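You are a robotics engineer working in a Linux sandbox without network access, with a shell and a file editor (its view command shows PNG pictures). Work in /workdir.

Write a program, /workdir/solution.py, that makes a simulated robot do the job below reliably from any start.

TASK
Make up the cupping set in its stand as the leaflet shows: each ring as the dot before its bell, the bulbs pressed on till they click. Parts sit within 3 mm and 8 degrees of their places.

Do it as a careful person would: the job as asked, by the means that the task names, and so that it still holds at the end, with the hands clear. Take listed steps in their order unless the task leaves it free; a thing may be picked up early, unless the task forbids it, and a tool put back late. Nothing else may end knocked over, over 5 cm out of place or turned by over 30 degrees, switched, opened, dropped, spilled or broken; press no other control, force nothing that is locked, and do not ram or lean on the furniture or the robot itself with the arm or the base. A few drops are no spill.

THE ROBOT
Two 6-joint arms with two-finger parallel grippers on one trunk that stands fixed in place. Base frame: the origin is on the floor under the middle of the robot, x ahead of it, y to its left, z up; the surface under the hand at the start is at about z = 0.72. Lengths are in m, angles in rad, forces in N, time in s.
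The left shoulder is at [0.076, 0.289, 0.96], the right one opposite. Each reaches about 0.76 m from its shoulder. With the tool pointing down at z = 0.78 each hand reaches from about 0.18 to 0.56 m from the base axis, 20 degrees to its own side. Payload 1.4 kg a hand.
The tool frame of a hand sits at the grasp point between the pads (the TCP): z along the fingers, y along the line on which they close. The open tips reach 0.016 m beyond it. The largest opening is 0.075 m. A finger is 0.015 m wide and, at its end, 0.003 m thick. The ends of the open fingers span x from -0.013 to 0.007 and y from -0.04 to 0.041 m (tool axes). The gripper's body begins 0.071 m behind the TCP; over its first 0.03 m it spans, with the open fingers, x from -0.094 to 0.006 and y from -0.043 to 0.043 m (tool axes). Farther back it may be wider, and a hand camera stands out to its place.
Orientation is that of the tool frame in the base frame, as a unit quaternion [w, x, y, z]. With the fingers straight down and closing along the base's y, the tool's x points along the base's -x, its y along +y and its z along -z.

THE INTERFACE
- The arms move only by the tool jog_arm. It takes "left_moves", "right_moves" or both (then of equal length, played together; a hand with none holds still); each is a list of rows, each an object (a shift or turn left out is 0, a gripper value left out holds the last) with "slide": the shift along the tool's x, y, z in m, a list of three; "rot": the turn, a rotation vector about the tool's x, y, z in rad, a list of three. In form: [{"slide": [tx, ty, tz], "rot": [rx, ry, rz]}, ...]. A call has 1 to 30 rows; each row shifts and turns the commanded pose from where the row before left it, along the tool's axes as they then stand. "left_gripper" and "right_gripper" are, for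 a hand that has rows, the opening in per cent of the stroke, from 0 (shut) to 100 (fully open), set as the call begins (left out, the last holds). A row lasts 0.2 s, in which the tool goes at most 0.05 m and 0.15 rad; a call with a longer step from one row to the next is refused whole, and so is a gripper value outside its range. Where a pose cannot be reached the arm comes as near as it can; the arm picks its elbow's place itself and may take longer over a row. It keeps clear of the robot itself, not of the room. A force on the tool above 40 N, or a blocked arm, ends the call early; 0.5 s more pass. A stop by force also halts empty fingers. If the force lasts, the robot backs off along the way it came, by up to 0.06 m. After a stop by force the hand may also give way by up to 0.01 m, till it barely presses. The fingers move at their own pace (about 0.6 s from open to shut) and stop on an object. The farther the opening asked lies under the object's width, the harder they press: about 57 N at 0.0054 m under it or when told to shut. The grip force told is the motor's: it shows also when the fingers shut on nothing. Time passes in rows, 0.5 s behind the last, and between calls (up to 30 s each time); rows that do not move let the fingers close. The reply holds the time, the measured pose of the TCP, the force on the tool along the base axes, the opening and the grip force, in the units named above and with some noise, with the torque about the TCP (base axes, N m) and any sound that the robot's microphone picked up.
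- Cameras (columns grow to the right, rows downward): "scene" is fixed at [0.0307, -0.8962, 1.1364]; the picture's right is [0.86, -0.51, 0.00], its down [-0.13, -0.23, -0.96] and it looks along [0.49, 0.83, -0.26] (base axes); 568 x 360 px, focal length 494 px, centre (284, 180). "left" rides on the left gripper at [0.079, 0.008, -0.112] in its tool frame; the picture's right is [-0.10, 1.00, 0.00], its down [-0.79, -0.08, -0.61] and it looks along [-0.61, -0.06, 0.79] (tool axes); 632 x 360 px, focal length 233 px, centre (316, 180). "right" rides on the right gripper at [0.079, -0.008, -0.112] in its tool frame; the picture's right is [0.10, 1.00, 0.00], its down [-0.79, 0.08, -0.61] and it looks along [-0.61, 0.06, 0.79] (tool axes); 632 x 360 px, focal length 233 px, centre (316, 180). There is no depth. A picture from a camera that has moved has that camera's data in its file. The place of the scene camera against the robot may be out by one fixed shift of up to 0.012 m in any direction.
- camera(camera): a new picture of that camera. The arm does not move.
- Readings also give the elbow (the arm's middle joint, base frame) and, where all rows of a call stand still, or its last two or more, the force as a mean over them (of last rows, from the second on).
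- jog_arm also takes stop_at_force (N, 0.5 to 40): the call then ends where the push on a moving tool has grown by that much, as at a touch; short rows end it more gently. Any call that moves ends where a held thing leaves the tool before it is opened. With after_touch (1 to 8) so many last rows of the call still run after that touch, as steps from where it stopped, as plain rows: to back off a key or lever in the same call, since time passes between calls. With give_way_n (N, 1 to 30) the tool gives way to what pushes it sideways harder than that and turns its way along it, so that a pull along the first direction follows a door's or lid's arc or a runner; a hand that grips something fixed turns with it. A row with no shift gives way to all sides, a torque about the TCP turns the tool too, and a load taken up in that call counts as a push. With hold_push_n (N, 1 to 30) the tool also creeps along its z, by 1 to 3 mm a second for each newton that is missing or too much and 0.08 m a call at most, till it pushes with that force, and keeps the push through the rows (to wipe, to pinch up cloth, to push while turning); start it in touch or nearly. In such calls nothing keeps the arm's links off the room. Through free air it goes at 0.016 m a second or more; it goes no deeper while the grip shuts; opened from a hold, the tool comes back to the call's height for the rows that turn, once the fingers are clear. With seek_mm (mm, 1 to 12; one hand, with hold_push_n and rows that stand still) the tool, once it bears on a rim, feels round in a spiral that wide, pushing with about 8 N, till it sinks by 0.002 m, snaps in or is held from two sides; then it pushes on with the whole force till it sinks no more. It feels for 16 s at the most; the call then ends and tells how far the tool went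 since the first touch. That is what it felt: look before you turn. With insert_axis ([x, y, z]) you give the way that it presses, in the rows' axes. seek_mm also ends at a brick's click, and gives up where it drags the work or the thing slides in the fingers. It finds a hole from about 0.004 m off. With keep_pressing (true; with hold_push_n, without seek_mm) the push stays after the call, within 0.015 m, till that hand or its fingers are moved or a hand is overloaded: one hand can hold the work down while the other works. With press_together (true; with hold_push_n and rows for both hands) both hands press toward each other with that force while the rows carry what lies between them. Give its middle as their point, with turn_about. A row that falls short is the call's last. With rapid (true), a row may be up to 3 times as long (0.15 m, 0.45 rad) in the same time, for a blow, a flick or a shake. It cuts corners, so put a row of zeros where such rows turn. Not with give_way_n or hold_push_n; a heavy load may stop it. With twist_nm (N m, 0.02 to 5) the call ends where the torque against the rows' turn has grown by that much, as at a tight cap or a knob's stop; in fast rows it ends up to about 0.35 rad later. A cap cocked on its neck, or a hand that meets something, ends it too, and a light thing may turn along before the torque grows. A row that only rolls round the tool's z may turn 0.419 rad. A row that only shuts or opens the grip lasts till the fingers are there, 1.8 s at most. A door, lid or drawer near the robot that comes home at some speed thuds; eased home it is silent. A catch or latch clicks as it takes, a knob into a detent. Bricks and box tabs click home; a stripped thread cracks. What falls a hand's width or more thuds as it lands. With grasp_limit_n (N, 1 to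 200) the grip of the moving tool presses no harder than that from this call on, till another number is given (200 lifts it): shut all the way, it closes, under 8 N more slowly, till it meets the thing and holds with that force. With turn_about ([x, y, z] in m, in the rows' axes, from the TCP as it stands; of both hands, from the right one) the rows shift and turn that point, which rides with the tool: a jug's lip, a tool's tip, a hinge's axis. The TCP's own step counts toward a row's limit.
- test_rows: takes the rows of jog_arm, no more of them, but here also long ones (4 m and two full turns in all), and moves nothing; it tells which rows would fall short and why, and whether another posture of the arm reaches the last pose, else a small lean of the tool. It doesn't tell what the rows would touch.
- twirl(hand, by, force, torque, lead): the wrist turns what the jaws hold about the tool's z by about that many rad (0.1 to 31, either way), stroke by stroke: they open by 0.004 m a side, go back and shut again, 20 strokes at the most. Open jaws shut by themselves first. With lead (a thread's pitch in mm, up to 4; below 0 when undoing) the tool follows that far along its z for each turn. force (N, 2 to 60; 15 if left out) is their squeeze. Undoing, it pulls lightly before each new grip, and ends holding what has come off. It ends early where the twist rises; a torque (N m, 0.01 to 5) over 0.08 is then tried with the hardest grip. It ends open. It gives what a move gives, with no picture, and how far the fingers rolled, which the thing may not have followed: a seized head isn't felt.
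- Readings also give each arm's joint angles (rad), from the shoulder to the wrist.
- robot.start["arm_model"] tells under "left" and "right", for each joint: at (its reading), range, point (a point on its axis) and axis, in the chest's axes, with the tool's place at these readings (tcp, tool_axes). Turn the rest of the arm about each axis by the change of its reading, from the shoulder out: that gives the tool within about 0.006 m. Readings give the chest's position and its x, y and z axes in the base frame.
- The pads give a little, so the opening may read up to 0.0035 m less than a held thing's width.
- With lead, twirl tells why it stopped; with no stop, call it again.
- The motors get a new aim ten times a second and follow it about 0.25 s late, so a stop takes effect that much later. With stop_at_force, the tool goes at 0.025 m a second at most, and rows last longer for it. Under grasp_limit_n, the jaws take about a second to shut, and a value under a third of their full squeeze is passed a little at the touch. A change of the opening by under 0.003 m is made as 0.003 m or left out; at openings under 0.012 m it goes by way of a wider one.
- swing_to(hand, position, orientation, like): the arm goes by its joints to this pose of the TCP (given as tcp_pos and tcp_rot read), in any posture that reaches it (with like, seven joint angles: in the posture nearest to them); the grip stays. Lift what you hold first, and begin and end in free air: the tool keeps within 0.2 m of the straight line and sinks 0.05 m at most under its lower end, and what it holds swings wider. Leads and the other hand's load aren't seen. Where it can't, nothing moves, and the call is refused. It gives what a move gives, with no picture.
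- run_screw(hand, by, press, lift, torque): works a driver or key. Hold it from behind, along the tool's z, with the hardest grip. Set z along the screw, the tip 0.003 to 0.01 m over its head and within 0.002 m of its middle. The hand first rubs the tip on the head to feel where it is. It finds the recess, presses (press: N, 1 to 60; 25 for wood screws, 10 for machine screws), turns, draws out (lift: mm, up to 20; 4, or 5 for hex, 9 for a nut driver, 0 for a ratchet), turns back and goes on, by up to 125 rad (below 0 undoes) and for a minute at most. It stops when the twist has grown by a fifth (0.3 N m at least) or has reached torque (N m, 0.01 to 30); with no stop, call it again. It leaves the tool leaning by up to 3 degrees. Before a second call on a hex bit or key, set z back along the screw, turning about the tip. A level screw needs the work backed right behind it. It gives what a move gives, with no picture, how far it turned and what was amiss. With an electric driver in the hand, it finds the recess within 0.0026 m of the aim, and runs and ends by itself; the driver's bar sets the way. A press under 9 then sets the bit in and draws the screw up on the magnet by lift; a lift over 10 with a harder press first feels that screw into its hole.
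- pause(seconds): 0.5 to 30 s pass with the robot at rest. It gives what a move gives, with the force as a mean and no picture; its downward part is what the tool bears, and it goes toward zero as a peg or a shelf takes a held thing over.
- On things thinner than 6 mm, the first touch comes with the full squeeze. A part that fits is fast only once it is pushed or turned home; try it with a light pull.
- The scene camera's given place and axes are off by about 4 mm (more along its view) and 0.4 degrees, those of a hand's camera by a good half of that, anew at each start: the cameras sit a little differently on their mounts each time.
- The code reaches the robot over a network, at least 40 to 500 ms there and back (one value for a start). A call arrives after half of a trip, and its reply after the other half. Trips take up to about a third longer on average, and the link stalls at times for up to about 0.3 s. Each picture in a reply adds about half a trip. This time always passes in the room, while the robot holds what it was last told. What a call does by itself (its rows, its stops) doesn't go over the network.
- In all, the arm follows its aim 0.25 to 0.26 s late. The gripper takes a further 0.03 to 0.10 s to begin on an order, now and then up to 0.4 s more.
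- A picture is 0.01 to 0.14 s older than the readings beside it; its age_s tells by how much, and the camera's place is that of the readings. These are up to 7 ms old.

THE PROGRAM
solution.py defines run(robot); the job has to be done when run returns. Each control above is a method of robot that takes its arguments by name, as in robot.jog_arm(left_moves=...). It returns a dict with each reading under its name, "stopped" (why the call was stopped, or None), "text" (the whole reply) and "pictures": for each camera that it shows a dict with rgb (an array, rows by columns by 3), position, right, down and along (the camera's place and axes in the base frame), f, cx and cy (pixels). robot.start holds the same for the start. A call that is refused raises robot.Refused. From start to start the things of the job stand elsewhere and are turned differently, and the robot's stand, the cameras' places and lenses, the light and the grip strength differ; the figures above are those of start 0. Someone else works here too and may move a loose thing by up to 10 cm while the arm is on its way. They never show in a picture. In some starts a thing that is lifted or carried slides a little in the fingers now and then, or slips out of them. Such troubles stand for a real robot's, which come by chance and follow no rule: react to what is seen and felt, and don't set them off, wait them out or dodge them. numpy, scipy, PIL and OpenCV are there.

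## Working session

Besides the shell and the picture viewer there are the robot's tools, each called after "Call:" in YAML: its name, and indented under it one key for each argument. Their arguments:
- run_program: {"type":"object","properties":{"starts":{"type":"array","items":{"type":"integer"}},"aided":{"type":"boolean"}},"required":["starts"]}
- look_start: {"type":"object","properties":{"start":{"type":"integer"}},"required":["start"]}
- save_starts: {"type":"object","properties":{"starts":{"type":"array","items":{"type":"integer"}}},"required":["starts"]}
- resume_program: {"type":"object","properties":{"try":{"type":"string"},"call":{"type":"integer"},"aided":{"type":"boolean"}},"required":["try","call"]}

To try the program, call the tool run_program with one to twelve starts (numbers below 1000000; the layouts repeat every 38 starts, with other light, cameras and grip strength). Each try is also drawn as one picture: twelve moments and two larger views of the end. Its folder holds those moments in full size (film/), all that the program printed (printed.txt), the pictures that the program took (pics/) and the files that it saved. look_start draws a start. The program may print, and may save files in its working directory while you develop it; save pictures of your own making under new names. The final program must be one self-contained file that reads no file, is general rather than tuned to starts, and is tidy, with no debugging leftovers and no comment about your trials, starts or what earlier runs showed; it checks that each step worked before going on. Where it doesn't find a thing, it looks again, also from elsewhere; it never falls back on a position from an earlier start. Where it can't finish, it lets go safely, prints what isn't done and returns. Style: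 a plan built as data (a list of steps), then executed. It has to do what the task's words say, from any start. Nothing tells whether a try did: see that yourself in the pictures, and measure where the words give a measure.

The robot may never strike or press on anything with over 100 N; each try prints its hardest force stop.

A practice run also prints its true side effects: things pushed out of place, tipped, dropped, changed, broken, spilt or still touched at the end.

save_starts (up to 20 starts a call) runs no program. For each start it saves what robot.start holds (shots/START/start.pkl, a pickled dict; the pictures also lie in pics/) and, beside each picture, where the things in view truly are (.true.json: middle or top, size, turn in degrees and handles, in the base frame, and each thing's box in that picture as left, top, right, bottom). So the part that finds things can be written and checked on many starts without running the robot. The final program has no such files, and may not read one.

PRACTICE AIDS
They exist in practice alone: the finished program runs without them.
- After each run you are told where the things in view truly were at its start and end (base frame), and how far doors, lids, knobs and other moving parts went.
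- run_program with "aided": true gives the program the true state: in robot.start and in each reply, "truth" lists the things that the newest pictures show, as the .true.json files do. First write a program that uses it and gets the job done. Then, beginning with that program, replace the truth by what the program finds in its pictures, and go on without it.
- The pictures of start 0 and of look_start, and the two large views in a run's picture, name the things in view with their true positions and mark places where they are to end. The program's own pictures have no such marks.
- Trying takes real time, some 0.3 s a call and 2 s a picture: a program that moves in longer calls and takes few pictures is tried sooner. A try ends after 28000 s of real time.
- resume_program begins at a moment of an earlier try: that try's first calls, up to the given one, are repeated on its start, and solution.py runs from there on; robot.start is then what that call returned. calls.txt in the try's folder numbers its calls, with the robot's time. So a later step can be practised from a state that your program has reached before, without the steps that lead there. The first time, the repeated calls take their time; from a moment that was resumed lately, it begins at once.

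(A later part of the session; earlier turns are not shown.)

```bash
cd /workdir && cat src/g_job.py e20.py dev.py build.py
```

```text
# ---------------------------------------------------------------- looking, taking and putting

SURVEYS = (((-.04, .03), (-.21, .09), (-.16, .27), (.02, .24), (.11, .17), (.11, .04)),  # for the left hand
           ((-.28, .04), (-.28, .22), (-.12, .13), (-.04, .32), (.08, .30), (.06, .09)))
ABOVE_ALL = .87
# Shifts in mm, away from the camera and across its view, by which a hole is felt for.
TRIES = np.array([(0, 0), (0, 0), (2, 0), (-2, 0), (0, 1.8), (0, -1.8), (4, 0), (-4, 0)]) / 1000


def note(*words):
    pass


def nearest_spin(P, hold, tool):
    """The pose of the fingers on a part at P, in this hold, that is turned least from `tool`."""
    tools = P @ pose(turn(2, np.arange(0, 360, .25) * DEG)) @ hold
    return tools[np.argmax(np.einsum("nij,ij->n", tools[:, :3, :3], tool[:3, :3]))]


class Worker:
    def __init__(self, robot):
        self.world = World()
        self.arms = [Arm(robot, side) for side in SIDES]
        self.arm = self.arms[0]  # the one at work; the other is parked
        self.held = self.in_hand = None
        for arm in self.arms:
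            arm.travel(joint_path([arm.q, self.rest(arm)]))

    # -- getting about

    @staticmethod
    def rest(arm):
        return backward(tool_pose((.22, .11 * SIDES[arm.side], .01), 0, .15))

    def go(self, q, **options):
        arm = self.arm
        points, radii = hand_balls(max(arm.width, options.get("opening", 0)))
        if self.held:
            own, own_radii = self.held.shape.balls()
            points, radii = np.vstack([points, carry(self.in_hand, own)]), np.r_[radii, own_radii]
        path = joint_path([arm.q, q]) if arm.base is None else route(self.world.but(self.held), arm, q, (points, radii))
        arm.travel(path, rest=1, **options)

    def use(self, arm):
        if arm is not self.arm:
            self.go(self.rest(self.arm))
            self.arm = arm

    def lift(self, height):
        self.arm.lead = np.zeros(6)
        q = raised(self.arm, self.arm.q, self.arm.tool()[2, 3] + height)
        self.arm.jog([forward(q)], step=.012, rest=1)

    # -- looking

    def look(self, touching=False):
        arm, world = self.arm, self.world
        view = arm.picture(world.stand)
        if arm.base is None and not arm.find_stand(view):
            return None
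        if self.held:
            self.held.pose = arm.tool() @ self.in_hand
        hidden = view.hidden.copy()
        for part in world.but().parts:
            for skin in part.shape.skins:
                view.paint(hidden, carry(part.pose, skin), 4)
        seen = arm.locate(view, hidden, touching)
        for part in world.parts:
            if part.placed:
                part.pose = view.stand @ inv(world.stand) @ part.pose
        world.stand = view.stand
        white = board_colour(view)
        if white is not None:
            arm.white = white if arm.white is None else .8 * arm.white + .2 * white
        sort_colours(view, arm.white if arm.white is not None else (240, 222, 190))
        note("look", view, seen, touching)
        return view

    def get_bearings(self):
        """Finds the stand with the arm at work, from one of several places."""
        s = SIDES[self.arm.side]
        for x, y, heading, tilt in ((.32, -.2, -.2, .4), (.3, -.22, -.5, .45), (.36, -.15, -.1, .5), (.3, -.1, -.3, .3)):
            self.go(backward(tool_pose((x, y * s, .01), heading * s, tilt)), opening=0)
            view = self.look()
            if view:
                return view
        raise Setback("the stand can't be seen")

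    def survey(self, points):
        """Pictures of these points and of their mirror images, each by the hand on its side."""
        views = []
        for arm in sorted(self.arms, key=lambda a: a is not self.arm):
            self.use(arm)
            fingers, first = [], arm.base is None
            if first:
                views.append(self.get_bearings())
            for k, (x, y) in enumerate(points):
                point = np.array([x, y * SIDES[arm.side], BOARD_Z])
                q = viewpoint(self.world, arm, point, [v.camera[:3, 3] for v in views[-1:]], ABOVE_ALL)
                if q is not None:
                    self.go(q, opening=FULL_OPENING if first and k < 3 else 0)
                    views.append(self.look())
                    fingers += [(views[-1], arm.width)] * (arm.width > .07)
            if first and fingers:
                arm.hand_eye = fit_fingers(fingers, MOUNTS[arm.side])
        return views

    def take_stock(self):
        """Finds all loose parts anew. Returns the pictures."""
        placed = [part for part in self.world.parts if part.placed]
        loose_parts = [part for part in self.world.parts if not part.placed]
        views = []
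        for points in SURVEYS:
            views += self.survey(points)
            for part in loose_parts:
                part.pose = None
            find_parts(loose_parts, placed, views)
            note("stock", loose_parts)
            if all(part.pose is not None for part in loose_parts):
                break
        return views

    def refit(self, part, views):
        """Follows a loose part in new pictures."""
        sights = [masked(view, part, self.world.parts) for view in views]
        P, score = fit_resting(part.shape, part.pose, sights, (.006, .005, .004, .003, .002, .0015))
        clear, share = clarity(part.shape, P, sights)
        note("refit", part, P, score * 100, 100, (clear, share))
        if share > .3 and score < CLEAR:
            raise Setback(f"the {part.shape.name} isn't where it was")
        part.pose = P

    def look_in_hand(self, grip, slide):
        """Sees how the part sits between the fingers, in which it may have slid down or turned."""
        arm, shape = self.arm, self.held.shape
        view = copy.copy(self.look())
        view.camera, view.in_hand = arm.hand_eye, True
        down, pivot = -arm.tool()[2, :3] * (1, 0, 1), np.array([0, 1, 0])
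        lever = self.in_hand[:3, :3] @ (UP * shape.height / 2 - grip)
        slips = slide * np.array([np.r_[down, 0, 0, 0], 12 * np.r_[np.cross(pivot, lever), pivot]])
        spread = np.diag(np.array([.0006, .0002, .0006, .015, .015, .015]) ** 2) + slips.T @ slips
        self.in_hand, _, fitting, in_sight = fit_part(shape, self.in_hand, [(view, view.hidden)], inv(spread),
                                                      (.004, .003, .002, .0015))
        self.held.pose = arm.tool() @ self.in_hand
        note("held", self.held, self.held.pose, fitting, in_sight, clarity(shape, self.in_hand, [(view, view.hidden)]))

    def shows_at(self, part, P):
        """Whether a new picture shows the part at this pose."""
        part.pose = P
        sights = [masked(self.look(), part, self.world.parts)]
        found, _, fitting, in_sight = fit_part(part.shape, P, sights, loose(.003, .1), (.004, .003, .002, .0015))
        note("placed", part, found, fitting, in_sight, clarity(part.shape, found, sights))
        return True

    # -- taking

    def take(self, transfer):
        part, hold, tool = transfer.part, transfer.hold, transfer.take
        self.use(transfer.arm)
        arm, planned, views = self.arm, part.pose, []
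        self.go(raised(arm, arm.joints_for(tool), tool[2, 3] + .08), opening=FULL_OPENING)
        for heights in ((LIFT,), (.02, .004), ()):
            views.append(self.look())
            self.refit(part, views[-1:] if part.shape is BULB else views)
            if norm(part.pose[:3, 3] - planned[:3, 3]) > .008 and len(views) == 1:
                return False
            tool = nearest_spin(part.pose, hold.tool, tool)
            for height in heights:
                arm.edge_to(shifted(tool, UP * height), step=.012, opening=min(hold.width + 2 * FINGER_GAP, FULL_OPENING))
        arm.settle(tool, .0012, .0015)
        arm.jog([], opening=0, rest=5, grasp_limit_n=part.shape.squeeze)
        P = inv(arm.tool()) @ part.pose
        note("shut", arm.width, hold.width, arm.reply[arm.side + "_grip_force"], P)
        if not -.002 < hold.width - arm.width < part.shape.give:
            raise Setback(f"the fingers missed the {part.shape.name}")
        self.held, self.in_hand = part, shifted(P, carry(P, hold.grip[None])[0] * (0, -1, 0))
        self.look_in_hand(hold.grip, 0)
        self.lift(LIFT)
        self.look_in_hand(hold.grip, .003)
        return True

    # -- putting

    def lower(self, goal):
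        """Lowers the held part till it bears on something. Returns how far it then is over its place."""
        arm, foot = self.arm, self.in_hand[:3, 3]
        left = aim = -arm.miss(goal(0), foot)[2]
        while aim > -.003 and left - aim < .006:
            aim = max(min(left - .009, aim - .003), -.003)
            arm.edge_to(goal(aim), 0, step=.002, rest=1)
            left = -arm.miss(goal(0), foot)[2]
            note("  down", aim, arm.miss(goal(0), foot) * 1000)
        self.look(touching=True)
        note("  bears", arm.miss(goal(0), foot) * 1000)
        return -arm.miss(goal(0), foot)[2]

    def press(self, goal):
        """Presses the held part down, ever harder, till it clicks. Returns whether it did."""
        arm, foot = self.arm, self.in_hand[:3, 3]
        q = arm.aim_for(goal(0))
        for force in range(4, HARDEST_PUSH + 1, 4):
            if arm.clicked:
                break
            arm.jog([arm.led(arm.leaning(q, -force * UP, foot))], step=.005, rest=1)
            note("  press", force, arm.miss(goal(0), foot) * 1000, np.array(arm.reply[arm.side + "_contact_force"]), difference(goal(0), arm.tool())[3:] / DEG)
        arm.jog([arm.led(q)], step=.008, rest=1)
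        return arm.clicked

    def put(self, transfer):
        arm, part, place = self.arm, self.held, transfer.place
        shift = np.zeros(3)

        def goal(height):
            return shifted(nearest_spin(self.world.where(place), inv(self.in_hand), transfer.leave), UP * height + shift)

        self.go(raised(arm, arm.joints_for(goal(0)), goal(place.depth + .03)[2, 3]), step=.035)
        self.look_in_hand(transfer.hold.grip, .003)
        arm.edge_to(goal(place.depth + .016), step=.008)
        arm.clicked, stuck = False, place.depth
        for away, across in TRIES:
            sideways = unit(arm.tool()[:3, 1] * (1, 1, 0))
            shift = away * np.cross(sideways, UP) + across * sideways
            arm.edge_to(goal(stuck + .009), step=.005)
            self.look_in_hand(transfer.hold.grip, .002)
            arm.edge_to(goal(stuck + .005), step=.005)
            arm.settle(goal(stuck + .004), .0008, .003, self.in_hand[:3, 3], 3)
            note("  hover", arm.miss(goal(stuck), self.in_hand[:3, 3]) * 1000)
            stuck = self.lower(goal)
            if self.press(goal) if place.clicks else stuck < .0035 or not place.depth:
                break
            stuck = min(stuck, place.depth)
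            arm.edge_to(goal(stuck + .012), 0, step=.005)
        else:
            raise Setback(f"the {part.shape.name} doesn't go in")
        arm.jog([], opening=min(transfer.hold.width + 2 * FINGER_GAP, FULL_OPENING), rest=3)
        self.held, part.placed, part.pose = None, place.depth > 0, self.world.where(place)
        self.lift(LIFT)
        if not self.shows_at(part, self.world.where(place)):
            part.placed = False
            raise Setback(f"the {part.shape.name} isn't where it was put")
        self.lift(.025)

    def carry_out(self, transfer):
        note("=====", transfer)
        if self.take(transfer):
            self.put(transfer)

    def let_go(self):
        """Frees the hand after a setback: what it still holds is set down on the ground."""
        arm, part = self.arm, self.held
        if part and arm.width > .008:
            self.lift(.03)
            hold = Hold(inv(self.in_hand), UP * part.shape.height / 2, arm.width + .003, 0)
            options = []
            for place in free_places(self.world.but(part), part.shape, np.eye(3), part.middle(), 8):
                (leave,), (cost,) = reach(self.world.but(part), arm, place.pose, [hold])
                options.append(Transfer(part, place, arm, hold, None, leave, cost))
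            self.put(min(options, key=lambda t: t.cost))
        else:
            self.held = None
            arm.jog([], opening=min(arm.width + .012, FULL_OPENING), rest=3)
            self.lift(.06)


from main import *
import main,dev
def run(R):
    W=Worker(R);w=W.world
    w.parts=[Part(shape) for shape in [BOTTLE, MUSHROOM] + BELLS + RINGS + [BULB] * 4]
    plan=make_plan(ring_order(W.take_stock()))
    rng=np.random.default_rng(int(abs(R.start['left_tcp_pos'][0])*1e5))
    opts=[]
    for s in [s for s in plan if s.stage in(2,3)]:
        p=[p for p in w.parts if p.shape is s.shape][0]
        if p.pose is not None: opts.append((transfers(w,W.arms,p,[s.place])[0].cost+rng.random()-1.5*(s.stage==2),s,p))
    for _,s,part in sorted(opts,key=lambda o:o[0])[:3]:
        t=transfers(w,W.arms,part,[s.place])[0];main.note('=====',t)
        if not W.take(t): continue
        arm,place=W.arm,s.place;shift=np.zeros(3);r=part.shape.profile[0,1]
        def goal(h): return shifted(nearest_spin(w.where(place),inv(W.in_hand),t.leave),UP*h+shift)
        def true():
            W.look(touching=True)
            c=[x for x in R.truth if dev.key_of(part.shape) in x['name']][0];S=[x for x in R.truth if x['name']=='cupping stand'][0]
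            P=arm.tool()@W.in_hand;f=np.array(c['centre'])-P[:3,2]*part.shape.height/2;o=f-np.array(S['centre'])-place.pose[:3,3]
            return np.round(np.r_[o@u,o@v,f[2]-STAND_Z]*1000).astype(int),c['tilt']
        def height(): return -arm.miss(goal(0),W.in_hand[:3,3])[2]
        W.go(raised(arm,arm.joints_for(goal(0)),goal(place.depth+.03)[2,3]),step=.035);W.look_in_hand(t.hold.grip,.003)
        arm.edge_to(goal(place.depth+.016),step=.008)
        v=unit(arm.tool()[:3,1]*(1,1,0));u=-np.cross(v,UP)   # u: towards the camera's side
        variants=[0,4,7,'H']*3
        for k,th in enumerate(variants+[7]):
            shift=(v*rng.choice([-1,1])*[0,.001,.002,0][k//4])+u*.001
            angle=0 if th=='H' else th*DEG
            def tilted(h,along=0,a=angle):
                G=goal(h);return moved(G,carry(G,W.in_hand[None,:3,3])[0],np.r_[u*along,np.cross(UP,u)*a])
            d=0 if th=='H' else -.0035;dip=r*np.sin(angle);foot=W.in_hand[:3,3]
            arm.edge_to(tilted(place.depth+dip+.009,d),step=.005);W.look_in_hand(t.hold.grip,.002);foot=W.in_hand[:3,3]
            arm.edge_to(tilted(place.depth+dip+.005,d),step=.005)
            arm.settle(tilted(place.depth+dip+.003,d),.0008,.003,foot,3)
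            out=[];t0=R.t
            try:
                if th=='H':
                    base=arm.led(arm.aim_for(goal(place.depth)))
                    arm.jog([shifted(base,.0025*p+UP*z) for p,z in zip(np.tile(circle(6),(10,1)),np.linspace(.002,-.005,60))],step=.01)
                    c,tilt=true();out.append('%s'%c)
                else:
                    q=arm.aim_for(tilted(place.depth-.001,d))
                    arm.jog([arm.led(q),arm.led(arm.leaning(q,-.8*UP,foot))],step=.002,rest=1)
                    c,tilt=true();out.append('%s'%c)
                    q=arm.aim_for(tilted(place.depth-.002,0))
                    arm.jog([arm.led(arm.leaning(q,-1.2*UP+2.2*u,foot))],step=.002,rest=1)
                    c,tilt=true();out.append('%s'%c)
                    q=arm.aim_for(goal(height()-.001))
                    arm.jog([arm.led(arm.leaning(q,-2*UP+1.2*u,foot))],step=.003,rest=1)
                    c,tilt=true();out.append('%s'%c)
                arm.jog([arm.led(arm.leaning(arm.aim_for(goal(height())),-5*UP,foot))],step=.004,rest=1)
                c,tilt=true();out.append('%s'%c)
            except Setback as e: out.append(str(e)[:60])
            R.say('TRIAL',part.shape.name[:4],th,' '.join(out),'t%d'%tilt,'%.0fs'%(R.t-t0),'OK' if c[2]<-3.5 else 'FAIL')
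            arm.jog([arm.led(arm.aim_for(goal(height())))],step=.006)
            if k==12: break
            arm.edge_to(goal(place.depth+.012),0,step=.005)
        arm.jog([],opening=min(t.hold.width+2*FINGER_GAP,FULL_OPENING),rest=3)
        W.held,part.placed,part.pose=None,True,w.where(place);W.lift(LIFT);W.shows_at(part,w.where(place));W.lift(.025)
import pickle,time,numpy as np,cv2,traceback
np.set_printoptions(precision=1,suppress=True,linewidth=170)
class Logged:
    """records every call"""
    def __init__(s,r): s._r=r;s.start=r.start;s.Refused=r.Refused;s.n=0;s.t=0;s.truth=[];s.calls=[];s.views=[];s.f=open('out.txt','w');s.S=None;s.notes=[];s.stand=None;s.known={}
    def __getattr__(s,n):
        f=getattr(s._r,n)
        def g(**k):
            r=f(**k);s.n+=1;s.t=r.get('time',s.t)
            if n=='camera':
                s.truth=r.get('truth') or []
                for t in s.truth:
                    if t['name']=='cupping stand' and 'centre' in t:
                        if s.S is None: s.S=np.array(t['centre'])*[1,1,0]
                        now=(tuple(t['centre']),t.get('yaw'))
                        if s.stand and now!=s.stand: s.say('  STAND truly',(t['centre']-s.S)[:2]*1000,t.get('yaw'))
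                        s.stand=now
            else:
                extra=[l for l in r['text'].split('\n') if not l.startswith(('time','left_','right_','chest','left joints','right joints','truth','stops so far')) and l.strip()]
                if extra or r['stopped']: s.say('  call',r['stopped'] or ' | '.join(extra)[:200])
            s.calls.append((n,{a:b for a,b in k.items()},{a:b for a,b in r.items() if a not in('pictures','text')}));return r
        return g
    def say(s,*a): print('%d %.0fs'%(s.n,s.t),*a,file=s.f,flush=True)
    def save(s): pickle.dump((s.calls,s.views,s.notes,s.S),open('log.pkl','wb'))
def key_of(shape): return {'oil':'oil','mus':'jade','bul':'bulb'}.get(shape.name[:3]) or ('ring' if shape.bore else shape.name.split()[0]+' cupping')
def hook(M,R):
    init=M.Worker.__init__
    def init2(W,r): R.W=W;init(W,r)
    M.Worker.__init__=init2
    def against(part,P,truth=None):
        mid=P[:3,3]+P[:3,2]*part.shape.height/2
        T=[t for t in truth or R.truth if key_of(part.shape) in t['name'] and 'centre' in t]
        s='at %s t%.0f'%((mid-(0,0,.72))*1000,M.angle_between(P[:3,2],M.UP)/M.DEG)
        if T and R.S is not None:
            t=min(T,key=lambda t:M.norm(t['centre']-R.S-mid));s+=' err %s true t%d'%((mid+R.S-t['centre'])*1000,t['tilt'])
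        return s
    def note(kind,*a):
        W=R.W;arm=W.arm
        if kind=='look':
            v,seen,touching=a
            if R.views and M.norm(R.views[-1]['stand'][:2,3]-v.stand[:2,3])>.0001: R.say('  stand now',v.stand[:2,3]*1000,'%.1f'%(v.stand[1,0]*57.3))
            R.views.append(dict(n=R.n,h=arm.side,w=arm.width,q=arm.q.copy(),hand_eye=arm.hand_eye,C=v.camera,stand=v.stand,fitted=seen.good(),counts=(seen.fitting,seen.in_sight),touching=touching,white=arm.white,truth=R.truth,f=v.f,in_hand=W.in_hand if W.held else None,held=W.held.shape.name if W.held else None,parts=[(p.shape.name,p.pose,p.placed) for p in W.world.parts]))
            if not seen.good(): R.say('  stand not fitted',seen.fitting,seen.in_sight)
        elif kind=='stock':
            truth=[t for v in R.views[-14:] for t in v['truth']]
            for p in a[0]:
                if p.pose is None: R.say('  LOST',p.shape.name)
                else: R.say('  stock',p.shape.name,against(p,p.pose,truth),'%.2f'%p.score)
        elif kind=='=====':
            t=a[0];l=lambda X:'%.0f/%.0f'%(np.arccos(-X[2,2])/M.DEG,t.arm.joints_for(X)[2]/M.DEG)
            R.say(kind,t.part.shape.name,t.arm.side,'grip %.0f'%(t.hold.grip[2]*1000),l(t.take),l(t.leave),'to',t.place.pose[:2,3]*1000,'cost %.1f cpu %.0f'%(t.cost,time.process_time()))
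        elif a and isinstance(a[0],M.Part):
            R.notes.append((R.n,kind,a[0].shape.name,a[1],a[2:]))
            x=''
            if kind=='held': x='hand %s %s'%((W.in_hand[:3,3]+W.in_hand[:3,2]*a[0].shape.height/2)*1000,W.in_hand[:3,2]*57.3)
            R.say(kind,a[0].shape.name,against(a[0],a[1]),'%d/%d'%a[2:4],'%.2f %.1f'%a[4],x)
        else: R.say(kind,*[('%s %s'%(x[:3,3]*1000,x[:3,2]*57.3) if isinstance(x,np.ndarray) and x.shape==(4,4) else round(x,4) if isinstance(x,float) else x) for x in a])
    M.note=note
def run_logged(M,robot,run=None):
    R=Logged(robot);hook(M,R)
    try: (run or M.run)(R)
    except Exception: R.say(traceback.format_exc());print('CRASH')
    finally: R.say('END cpu %.0f'%time.process_time());R.save()
import glob,sys
open('/workdir/main.py','w').write(''.join(open(f).read() for f in sorted(glob.glob('/workdir/src/*.py'))).rstrip('\n')+'\n')
```

```bash
cd /workdir && ls runs | tail -20 && grep -h TRIAL runs/020_start*/out.txt | grep -v " H " | grep -E "mush" | cut -c1-130 | head -40; cat v.py | head -40
```

```text
009_start24
010_start24
011_start0
011_start13
012_start0
013_start0
013_start1
014_start0
015_start0
016_start0
017_start0
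018_start0
018_start1
019_start0
019_start1
019_start15
019_start9
020_start0
020_start1
020_start15
60 138s TRIAL mush 0 [-5 -1  0] [ 1  0 -1] [ 1  0 -1] [ 1  0 -8] t2 10s OK
75 156s TRIAL mush 4 [ 4 -1  0] [ 6 -1  0] [11 -1  0] [10 -2  0] t1 10s FAIL
91 176s TRIAL mush 7 [ 2  1 -1] [ 1  0 -2] [ 1  0 -5] [  1  -1 -11] t3 12s OK
120 219s TRIAL mush 0 [ 1  0 -6] [ 0 -1 -9] [  0  -1 -10] [  0  -1 -16] t3 10s OK
135 238s TRIAL mush 4 [ 2 -1  0] [ 7 -1  1] [12 -2  0] [12 -2  0] t1 10s FAIL
151 258s TRIAL mush 7 [ 2  1 -2] [ 2 -1 -4] [ 1  0 -4] [  1   0 -10] t3 11s OK
179 300s TRIAL mush 0 [ 0 -3  0] [ 3 -1 -1] [ 2 -1 -4] [ 2 -1 -9] t4 9s OK
195 319s TRIAL mush 4 [3 2 1] [4 2 1] [10  1  0] [10  2  0] t2 10s FAIL
211 340s TRIAL mush 7 [ 2 -1 -3] [ 2 -1 -5] [ 2 -1 -7] [  2  -1 -13] t4 11s OK
240 385s TRIAL mush 7 [ 2 -1 -3] [ 1 -2 -4] [ 2 -1 -4] [  1  -2 -12] t4 11s OK
60 141s TRIAL mush 0 [ 1  0 -1] [ 1  0 -4] [ 2  0 -6] [  2   0 -13] t6 10s OK
73 159s TRIAL mush 4 [0 0 1] [ 4  0 -4] [ 5  0 -7] [  4   0 -10] t10 11s OK
89 181s TRIAL mush 7 [ 1  1 -1] [ 4 -1 -5] [ 5 -1 -8] [ 5  0 -8] t13 12s OK
115 223s TRIAL mush 0 [-4  0  0] [ 6  0 -6] [ 6 -1 -8] [ 6 -1 -8] t14 10s OK
131 244s TRIAL mush 4 [0 2 0] [ 7  0 -5] [ 6  0 -8] [ 6  0 -8] t15 11s OK
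146 265s TRIAL mush 7 [-3  4  0] [ 1  3 -1] [ 6  0 -7] [ 6 -1 -8] t14 12s OK
173 308s TRIAL mush 0 [-4  3  1] [1 3 0] [2 2 0] [2 2 0] t15 10s FAIL
187 326s TRIAL mush 4 [-2 -1  0] [ 6 -1 -6] [ 7 -1 -7] [ 7 -1 -7] t16 11s OK
203 348s TRIAL mush 7 [-4  5  0] [-1  5  0] [1 4 0] [0 3 0] t16 12s FAIL
230 393s TRIAL mush 7 [-4  2  0] [ 7 -1 -5] [ 7 -1 -7] [ 7 -1 -7] t17 12s OK
from dbg import *
import pickle,sys,glob,json
np.set_printoptions(precision=1,suppress=True,linewidth=170)
SH={s.name:s for s in [BOTTLE,MUSHROOM,BULB]+BELLS+RINGS}
class Run:
    def __init__(s,d):
        s.d=glob.glob(f'/workdir/runs/{d}')[0];s.calls,V,s.notes,s.S=pickle.load(open(s.d+'/log.pkl','rb'));s.V={v['n']:v for v in V}
        files=sorted((f for f in glob.glob(s.d+'/pics/*.png') if '/000_' not in f),key=lambda f:int(f.split('/')[-1].split('_')[0]));s.F=dict(zip([i+1 for i,c in enumerate(s.calls) if c[0]=='camera'],files))
    def view(s,n):
        d=s.V[n];f=s.F[n];j=json.load(open(f[:-3]+'json'));raw=cv2.imread(f)[:,:,::-1].copy()
        v=View(dict(j,rgb=raw),d['hand_eye'],d['stand']);v.raw=raw
        for piece in hand_outline(d['w']): v.paint(v.hidden,piece,4)
        v.camera=d['C'];v.stand=d.get('stand',np.eye(4));sort_colours(v,d['white'] if d['white'] is not None else (240,222,190));v.d=d;return v
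if __name__=='__main__':
    R=Run(sys.argv[1]);a,b=map(int,sys.argv[2:4]);ims=[];kinds=sys.argv[4].split(',') if len(sys.argv)>4 else None
    for n,kind,name,P,x in R.notes:
        if a<=n<=b and (not kinds or kind in kinds):
            m=max(k for k in R.V if k<=n);v=R.view(m);ims.append(crop(v,SH[name],P,size=300,text=f'{n} {kind} {name}',raw=v.raw))
    sheet([ims[i:i+6] for i in range(0,len(ims),6)])
```

```bash
cd /workdir && sed -n '/===== bulb/,$p' runs/018_start1/out.txt | cut -c1-170 | head -90
```

```text
467 735s ===== bulb right grip 29 20/28 20/-24 to [-22. -96.] cost 0.5 cpu 70
469 746s refit bulb at [-107.8 -215.2   31.5] t0 err [ 0.2 -0.2  0.5] true t0 46/51 0.77 1.0 
471 748s   stand now [-0.4 -0.4] -0.0
471 748s refit bulb at [-107.6 -215.3   31.5] t0 err [ 0.4 -0.3  0.5] true t0 56/59 0.77 1.0 
474 751s refit bulb at [-107.3 -214.9   31.5] t0 err [0.7 0.1 0.5] true t0 51/63 0.76 0.9 
477 756s shut 0.0347 0.036 16.1 [10.6 -0.5 30.9] [-19.6  -0.3 -53.8]
478 756s held bulb at [-107.7 -213.8   31.1] t0 err [ 1.3  0.2 -0.9] true t1 34/41 0.66 0.6 hand [2.6 0.  9. ] [-19.6  -0.  -53.8]
480 758s held bulb at [-110.7 -215.1   63.5] t1 err [ 1.3 -0.1 -0.5] true t1 35/42 0.65 0.6 hand [ 2.5 -0.   9. ] [-19.    0.2 -54. ]
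482 763s held bulb at [-21.9 -98.5 143. ] t0 err [ 0.1  0.5 -1. ] true t0 39/41 0.66 0.6 hand [ 2.6 -0.   9.5] [-18.9   0.4 -54.1]
485 766s held bulb at [-23.4 -96.7 120.7] t0 err [ 0.6  0.3 -0.3] true t1 34/41 0.65 0.6 hand [ 2.6 -0.   9.5] [-19.    0.7 -54.1]
486 767s   hover [ 0.7 -0.1 -5.9]
487 769s   down 0.0079 [ 0.1 -1.9 -8.8]
488 771s   down -0.0002 [-0.  -1.6 -0.9]
489 772s   down -0.003 [-0.4 -1.6  0.9]
490 772s   bears [-0.5 -1.7  0.6]
491 774s   press 4 [ 0.1 -1.4  1.9] [0.2 0.1 4.1] [-0.1 -0.2 -0.3]
492 776s   press 8 [ 0.5 -1.2  3.2] [ 1.  -0.4  7.9] [-0.2 -0.3 -0.2]
493 778s   press 12 [ 1.1 -0.4  4.5] [-1.  -1.4 12.2] [ 0.2 -0.7 -0.1]
494 780s   call heard: snap
494 780s   press 16 [1.8 0.1 6.5] [-0.7  1.  16.4] [ 0.2 -0.8 -0.1]
495 782s   press 20 [3.  1.1 8. ] [-0.8  0.4 20.2] [ 0.7 -1.4 -0.2]
496 784s   press 24 [ 4.6  2.7 11.1] [ 0.2  0.3 24.5] [ 0.9 -1.4  0.1]
497 786s   press 28 [ 6.9  3.7 16.6] [-1.4 -0.7 26.7] [ 1.2 -2.  -0. ]
498 788s   press 32 [13.7 11.  39.1] [ 0.1  2.1 24.1] [ 3.6 -3.6 -0. ]
502 795s   stand now [-0.9 -0.4] 0.1
502 795s held bulb at [-23.9 -97.5 103.1] t1 err [ -5.9  -3.5 -28.9] true t5 0/37 -0.01 0.5 hand [ 2.6 -0.   9.5] [-19.    0.7 -54.1]
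503 797s   hover [ 0.4  0.5 -1.8]
504 798s   down -0.003 [0.7 0.9 2.3]
505 798s   bears [0.6 1.  2.4]
506 800s   press 4 [ 9.4  7.4 12.4] [-0.3 -0.1  0.1] [ 1.5 -1.9  0.2]
507 802s   press 8 [16.9 13.7 22.6] [1.  1.1 3.4] [ 2.9 -3.6  0.1]
508 804s   press 12 [17.1 14.4 23.8] [-1.  -1.3  4.6] [ 3.2 -3.8 -0. ]
509 806s   press 16 [17.3 14.3 25.4] [-1.9 -1.2  9.3] [ 3.6 -3.9 -0.1]
510 808s   press 20 [17.5 14.3 26.8] [ 1.7  2.5 14.6] [ 3.7 -3.6 -0.1]
511 810s   press 24 [19.1 15.2 27.6] [-1.8 -0.8 17.2] [ 4.2 -4.3 -0.1]
512 812s   press 28 [21.  16.6 30.4] [ 0.6  1.4 23.4] [ 4.4 -4.5 -0.3]
513 814s   press 32 [22.2 16.7 32.5] [ 0.9  1.3 26.8] [ 4.5 -4.6 -0.2]
517 821s held bulb at [-21.2 -92.6 108.8] t0 err [ -5.2  -3.6 -29.2] true t5 0/37 -0.01 0.5 hand [ 2.6 -0.   9.5] [-19.    0.7 -54.1]
520 824s   hover [-0.6 -0.2 -3. ]
521 826s   down -0.003 [-0.9 -0.2  1.4]
522 826s   bears [-1.   0.   1.8]
523 828s   press 4 [ 9.5  8.8 16.1] [-4.3 -2.5  0.5] [ 1.9 -2.4  0.1]
524 830s   press 8 [14.5 13.6 22.6] [-2.2 -2.1  2.4] [ 3.  -3.4  0.5]
525 832s   press 12 [14.9 14.1 24.2] [-6.4 -4.6  6.7] [ 3.4 -3.6  0.3]
526 834s   press 16 [14.9 15.  25.1] [ 0.   0.6 10.6] [ 3.6 -3.6  0.3]
527 836s   press 20 [16.  15.4 26.6] [ 2.   1.5 14.7] [ 3.6 -3.5  0.3]
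528 838s   press 24 [17.  15.5 27.5] [ 1.5  1.4 19. ] [ 3.9 -4.   0.3]
529 840s   press 28 [19.4 17.  30.3] [-0.5  0.5 23.7] [ 4.4 -4.6  0.2]
530 842s   press 32 [20.1 17.3 32.4] [ 0.8  2.5 27.8] [ 4.4 -4.7  0.2]
534 849s held bulb at [-23.9 -99.6 103.6] t0 err [ -5.9  -3.6 -29.4] true t5 0/37 -0.00 0.5 hand [ 2.6 -0.   9.5] [-19.    0.7 -54.1]
537 852s   hover [ 0.4  0.1 -4.2]
538 854s   down -0.003 [-1.5 -1.1 -1.6]
539 854s   bears [-1.8 -1.3 -2.2]
540 856s   press 4 [ 9.   8.2 12.2] [-2.5 -1.9 -0.2] [ 1.7 -2.1  0.1]
541 858s   press 8 [15.8 13.5 22.4] [0.1 0.1 1.3] [ 2.9 -3.5  0.2]
542 860s   press 12 [16.2 13.9 24.2] [-5.2 -3.   5.1] [ 3.5 -3.4  0.2]
543 862s   press 16 [16.9 13.8 25. ] [1.2 0.3 9.9] [ 3.8 -3.6 -0.1]
544 864s   press 20 [17.6 14.2 26. ] [ 5.4  4.  13.9] [ 3.7 -3.6 -0.1]
545 866s   press 24 [19.  15.1 27.3] [ 0.4  0.7 17.7] [ 3.9 -3.8 -0.1]
546 868s   press 28 [21.  16.7 29.8] [ 1.7  3.  22.7] [ 4.2 -4.2 -0.2]
547 870s   press 32 [21.8 16.8 30.9] [ 0.5  1.6 25.1] [ 4.4 -4.5 -0.1]
551 877s held bulb at [-23.2 -94.  115.4] t1 err [ -5.2  -3.  -29.6] true t6 0/37 -0.01 0.5 hand [ 2.6 -0.   9.5] [-19.    0.7 -54.1]
553 880s   hover [ 0.3 -0.6 -4.3]
554 882s   down -0.0025 [ 0.1 -0.6  0.7]
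555 883s   down -0.003 [-0.1 -0.7  1. ]
556 883s   bears [-0.2 -0.8  0.5]
557 885s   press 4 [12.6  8.9 18.6] [-2.1 -0.9 -1.3] [ 2.1 -2.9  0.1]
558 887s   press 8 [15.1 11.4 23.4] [-1.1 -0.6  2.7] [ 2.6 -3.3  0.2]
559 889s   press 12 [15.  11.8 24.2] [-2.  -1.6  6.9] [ 3.  -3.7  0.1]
560 891s   press 16 [15.6 12.4 25.2] [ 0.7  1.5 10.9] [ 3.2 -3.9  0. ]
561 893s   press 20 [16.1 13.4 26.7] [ 2.5  3.1 16.5] [ 3.5 -3.8  0.1]
562 894s   press 24 [17.3 14.1 27.8] [-0.1  1.5 18.8] [ 3.6 -4.  -0. ]
563 896s   press 28 [19.5 15.5 30.5] [ 0.9  2.3 24.2] [ 4.1 -4.3  0.1]
564 899s   press 32 [20.8 15.9 33.4] [ 3.6  2.8 27.8] [ 4.4 -4.7  0.1]
568 906s   STAND truly [-1.  0.] -90.0
568 906s held bulb at [-23.6 -97.5 103.5] t0 err [ -5.6  -3.5 -30.5] true t5 0/38 -0.00 0.6 hand [ 2.7 -0.   9.9] [-19.    0.7 -54.1]
572 910s   hover [-1.2 -0.1 -6.2]
573 912s   down -0.003 [-0.3 -0.   2.4]
574 912s   bears [-0.6  0.2  2.3]
575 914s   press 4 [11.7  8.7 17.5] [-1.8 -1.7  0. ] [ 2.  -2.9  0.1]
576 916s   press 8 [14.  10.7 22.9] [0.7 1.8 3.1] [ 2.7 -3.3  0.2]
577 918s   press 12 [14.8 11.6 24.6] [-1.4 -0.5  6. ] [ 2.8 -3.1  0.1]
578 920s   press 16 [15.  11.8 25.7] [-1.6 -0.8 10.6] [ 3.  -3.4  0.1]
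579 922s   press 20 [16.3 12.8 26.7] [-3.5 -1.2 15.3] [ 3.5 -3.8  0.1]
580 924s   press 24 [16.7 13.3 28.1] [-0.3  1.7 19. ] [ 3.8 -4.2 -0. ]
581 926s   press 28 [18.9 14.3 30.5] [-0.3  0.9 23.1] [ 4.2 -4.4 -0. ]
582 928s   press 32 [20.2 14.8 33.8] [ 2.6  3.1 26.9] [ 4.4 -4.4 -0.1]
586 936s   STAND truly [-1. -1.] -90.0
586 936s held bulb at [-19.7 -94.5 108.6] t1 err [ -4.7  -3.5 -30.4] true t6 0/38 -0.01 0.6 hand [ 2.7 -0.   9.9] [-19.    0.7 -54.1]
587 937s   hover [-0.2 -0.7 -5.6]
```

```bash
cd /workdir && grep -hE "placed|=====" runs/020_start*/out.txt | cut -c1-140; grep -E "held mush" runs/020_start1/out.txt | cut -c1-150; grep -h TRIAL runs/020_start*/out.txt | grep -v " H " | grep -vE "mush" | grep " 7 " | cut -c1-130 | head -30
```

```text
32 88s ===== mushroom left grip 39 50/-13 50/-30 to [ 44. -60.] cost 1.8 cpu 19
244 390s placed mushroom at [ 32.4 -52.   40.8] t2 err [-0.6 -1.  -0.2] true t0 29/57 0.49 0.7 
245 392s ===== large bell right grip 15 0/-11 0/-22 to [-22. -96.] cost 0.7 cpu 25
452 640s placed large bell at [-34.4 -87.3  54.8] t1 err [-0.4 -1.3 -0.2] true t0 23/44 0.53 0.6 
453 641s ===== tiny bell left grip 15 10/-18 10/-28 to [-22. 108.] cost 0.8 cpu 32
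659 889s placed tiny bell at [-30.9 117.3  55.7] t1 err [ 0.1 -0.7  0.7] true t0 15/40 0.47 0.6 
32 88s ===== mushroom left grip 39 35/-27 35/-15 to [ 44. -60.] cost 1.0 cpu 18
234 398s placed mushroom at [ 43.8 -59.2  41.5] t2 err [ 4.8 -2.2 -8.5] true t16 14/49 0.35 0.7 
235 400s ===== tiny bell left grip 15 0/-16 0/-27 to [-22. 108.] cost 0.7 cpu 24
438 667s placed tiny bell at [-22.8 108.2  55.2] t1 err [1.2 0.2 0.2] true t0 23/34 0.54 0.6 
439 668s ===== large bell right grip 15 15/-2 15/-29 to [-22. -96.] cost 0.9 cpu 31
640 951s placed large bell at [-22.4 -96.5  54.6] t2 err [-0.4  0.5 -0.4] true t0 27/51 0.45 0.6 
32 96s ===== mushroom left grip 39 45/-28 45/9 to [ 44. -60.] cost 1.5 cpu 18
35 122s ===== small bell left grip 15 15/-29 15/3 to [-22.  47.] cost 0.9 cpu 19
245 422s placed small bell at [-21.8  47.9  55.3] t0 err [ 0.2 -0.1  0.3] true t0 28/46 0.56 0.7 
246 424s ===== medium bell right grip 15 25/-13 25/-32 to [-22. -21.] cost 1.1 cpu 25
456 737s placed medium bell at [-22.6 -22.   54.9] t1 err [ 0.4 -0.  -0.1] true t0 25/58 0.55 0.6 
43 121s held mushroom at [112.6  32.6  32.9] t0 err [ 0.6  0.6 -0.1] true t0 33/57 0.57 0.7 hand [ 7.9 -0.  14.7] [-33.    0.1 -46.9]
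45 123s held mushroom at [109.3  33.5  60.3] t1 err [1.3 0.5 0.3] true t1 30/57 0.57 0.7 hand [ 8.  -0.1 14.8] [-33.    0.1 -46.8]
47 126s held mushroom at [ 43.1 -57.8  89.3] t0 err [ 1.1  0.2 -0.7] true t0 38/57 0.52 0.7 hand [ 7.9 -0.1 14.9] [-32.7   0.1 -47. ]
50 129s held mushroom at [ 44.5 -58.8  62.5] t1 err [ 1.5 -0.8 -1.5] true t1 36/57 0.49 0.7 hand [ 8.1 -0.1 14.9] [-33.3   0.1 -46.6]
64 147s held mushroom at [ 43.1 -59.4  62.1] t4 err [ 1.1 -0.4 -1.9] true t10 30/56 0.47 0.7 hand [ 8.4 -0.1 15.3] [-32.9  -0.  -46.9]
77 165s held mushroom at [ 43.5 -56.5  63.8] t7 err [ 0.5  0.5 -2.2] true t17 20/56 0.37 0.7 hand [ 8.6 -0.  15.6] [-32.6  -0.1 -47.1]
93 186s held mushroom at [ 39.5 -57.5  60.2] t1 err [-1.5  0.5 -1.8] true t13 17/56 0.33 0.7 hand [ 8.4 -0.  15.4] [-32.5  -0.1 -47.2]
103 208s held mushroom at [ 48.3 -61.4  71.4] t1 err [-1.7  0.6 -1.6] true t15 16/56 0.38 0.7 hand [ 8.1  0.  15. ] [-32.2  -0.3 -47.4]
119 229s held mushroom at [ 41.7 -56.9  57.5] t4 err [-1.3  1.1 -1.5] true t18 18/56 0.32 0.7 hand [ 7.9  0.1 14.9] [-31.7  -0.4 -47.8]
135 250s held mushroom at [ 41.2 -57.6  60.4] t6 err [-0.8  0.4 -1.6] true t21 12/56 0.29 0.7 hand [ 7.3  0.1 14.3] [-31.5  -0.4 -47.9]
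150 270s held mushroom at [ 43.6 -57.8  65.8] t0 err [-1.4  1.2 -0.2] true t15 14/56 0.31 0.7 hand [ 6.9  0.1 13.7] [-31.5  -0.5 -47.9]
163 296s held mushroom at [ 49.5 -60.8  66.2] t0 err [-1.5  1.2 -0.8] true t15 15/56 0.35 0.7 hand [ 7.1  0.2 13.9] [-31.5  -0.7 -47.9]
177 313s held mushroom at [ 42.4 -55.9  56.5] t3 err [-1.6  0.1 -1.5] true t18 13/56 0.30 0.7 hand [ 7.2  0.2 14.1] [-31.5  -0.8 -47.9]
191 332s held mushroom at [ 40.5 -59.5  64.7] t6 err [-1.5  0.5 -0.3] true t23 13/56 0.28 0.7 hand [ 6.8  0.2 13.6] [-31.5  -0.9 -47.9]
207 353s held mushroom at [ 44.3 -55.2  60.1] t1 err [-1.7  0.8 -0.9] true t16 14/56 0.28 0.7 hand [ 6.9  0.3 13.9] [-31.5  -1.1 -47.9]
219 378s held mushroom at [ 41.8 -60.3  65.8] t7 err [-1.2  0.7 -1.2] true t24 9/56 0.28 0.7 hand [ 6.5  0.3 13.4] [-31.5  -1.1 -47.9]
309 465s TRIAL larg 7 [-2 -1  0] [8 1 0] [8 1 1] [8 1 1] t28 10s FAIL
364 530s TRIAL larg 7 [-3  0  4] [10  1  1] [11  2  1] [11  2  1] t28 10s FAIL
419 596s TRIAL larg 7 [-3  3  6] [17  4  3] [10  4  1] [7 3 0] t23 10s FAIL
448 635s TRIAL larg 7 [-1  2  3] [13  2  1] [15  2  1] [13  1  1] t23 9s FAIL
509 706s TRIAL tiny 7 [-2  0  0] [ 2  0 -4] [ 2  1 -6] [ 2  1 -6] t2 10s OK
567 776s TRIAL tiny 7 [-4  0 -1] [ 1  1 -5] [ 1  2 -6] [ 1  1 -6] t3 10s OK
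626 845s TRIAL tiny 7 [-6 -1  0] [ 0  0 -5] [ 1  0 -6] [ 0  0 -6] t3 10s OK
655 885s TRIAL tiny 7 [-4  1 -2] [ 0  1 -5] [ 1  1 -6] [ 1  1 -6] t2 10s OK
295 471s TRIAL tiny 7 [-3  0 -2] [ 0  0 -7] [ 1  0 -8] [ 1  0 -8] t1 11s OK
352 546s TRIAL tiny 7 [-3 -2 -1] [ 1 -1 -7] [ 2  0 -8] [ 2 -1 -8] t1 10s OK
407 620s TRIAL tiny 7 [-4 -3  0] [ 1 -1 -5] [ 2 -1 -7] [ 2 -1 -7] t1 10s OK
434 662s TRIAL tiny 7 [-3 -1 -1] [ 1 -1 -6] [ 2  0 -7] [ 2  0 -7] t1 11s OK
497 746s TRIAL larg 7 [-2  0 -2] [ 0  0 -5] [ 2 -1 -8] [ 2 -1 -8] t1 11s OK
553 824s TRIAL larg 7 [-4  0 -2] [ 1  0 -5] [ 1  0 -7] [ 1  0 -7] t1 11s OK
608 902s TRIAL larg 7 [-5  1 -1] [ 2  1 -5] [ 3  0 -7] [ 3  0 -7] t1 11s OK
636 946s TRIAL larg 7 [-5  0 -1] [ 1  0 -5] [ 2  0 -7] [ 2  0 -8] t1 11s OK
95 201s TRIAL smal 7 [-4  1 -1] [ 0  1 -6] [ 1  1 -8] [ 1  1 -8] t1 12s OK
153 286s TRIAL smal 7 [-4 -1 -1] [ 0  0 -6] [ 1  0 -8] [ 1  0 -8] t0 12s OK
213 371s TRIAL smal 7 [-7 -4  0] [-2 -3  1] [ 5 -3  0] [ 5 -3  0] t1 12s FAIL
241 417s TRIAL smal 7 [-6  0 -1] [ 1  0 -6] [ 2  1 -8] [ 2  1 -8] t1 12s OK
306 508s TRIAL medi 7 [ 1  0 -3] [ 1  0 -6] [ 2  1 -6] [ 2  1 -6] t0 12s OK
365 596s TRIAL medi 7 [0 0 0] [ 2  1 -4] [ 2  0 -6] [ 2  0 -6] t1 12s OK
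423 683s TRIAL medi 7 [-3 -3  0] [ 1  0 -2] [ 1  0 -6] [ 1  0 -6] t1 12s OK
452 732s TRIAL medi 7 [-2 -1  1] [ 1  0 -4] [ 2  1 -6] [ 2  1 -6] t2 12s OK
```

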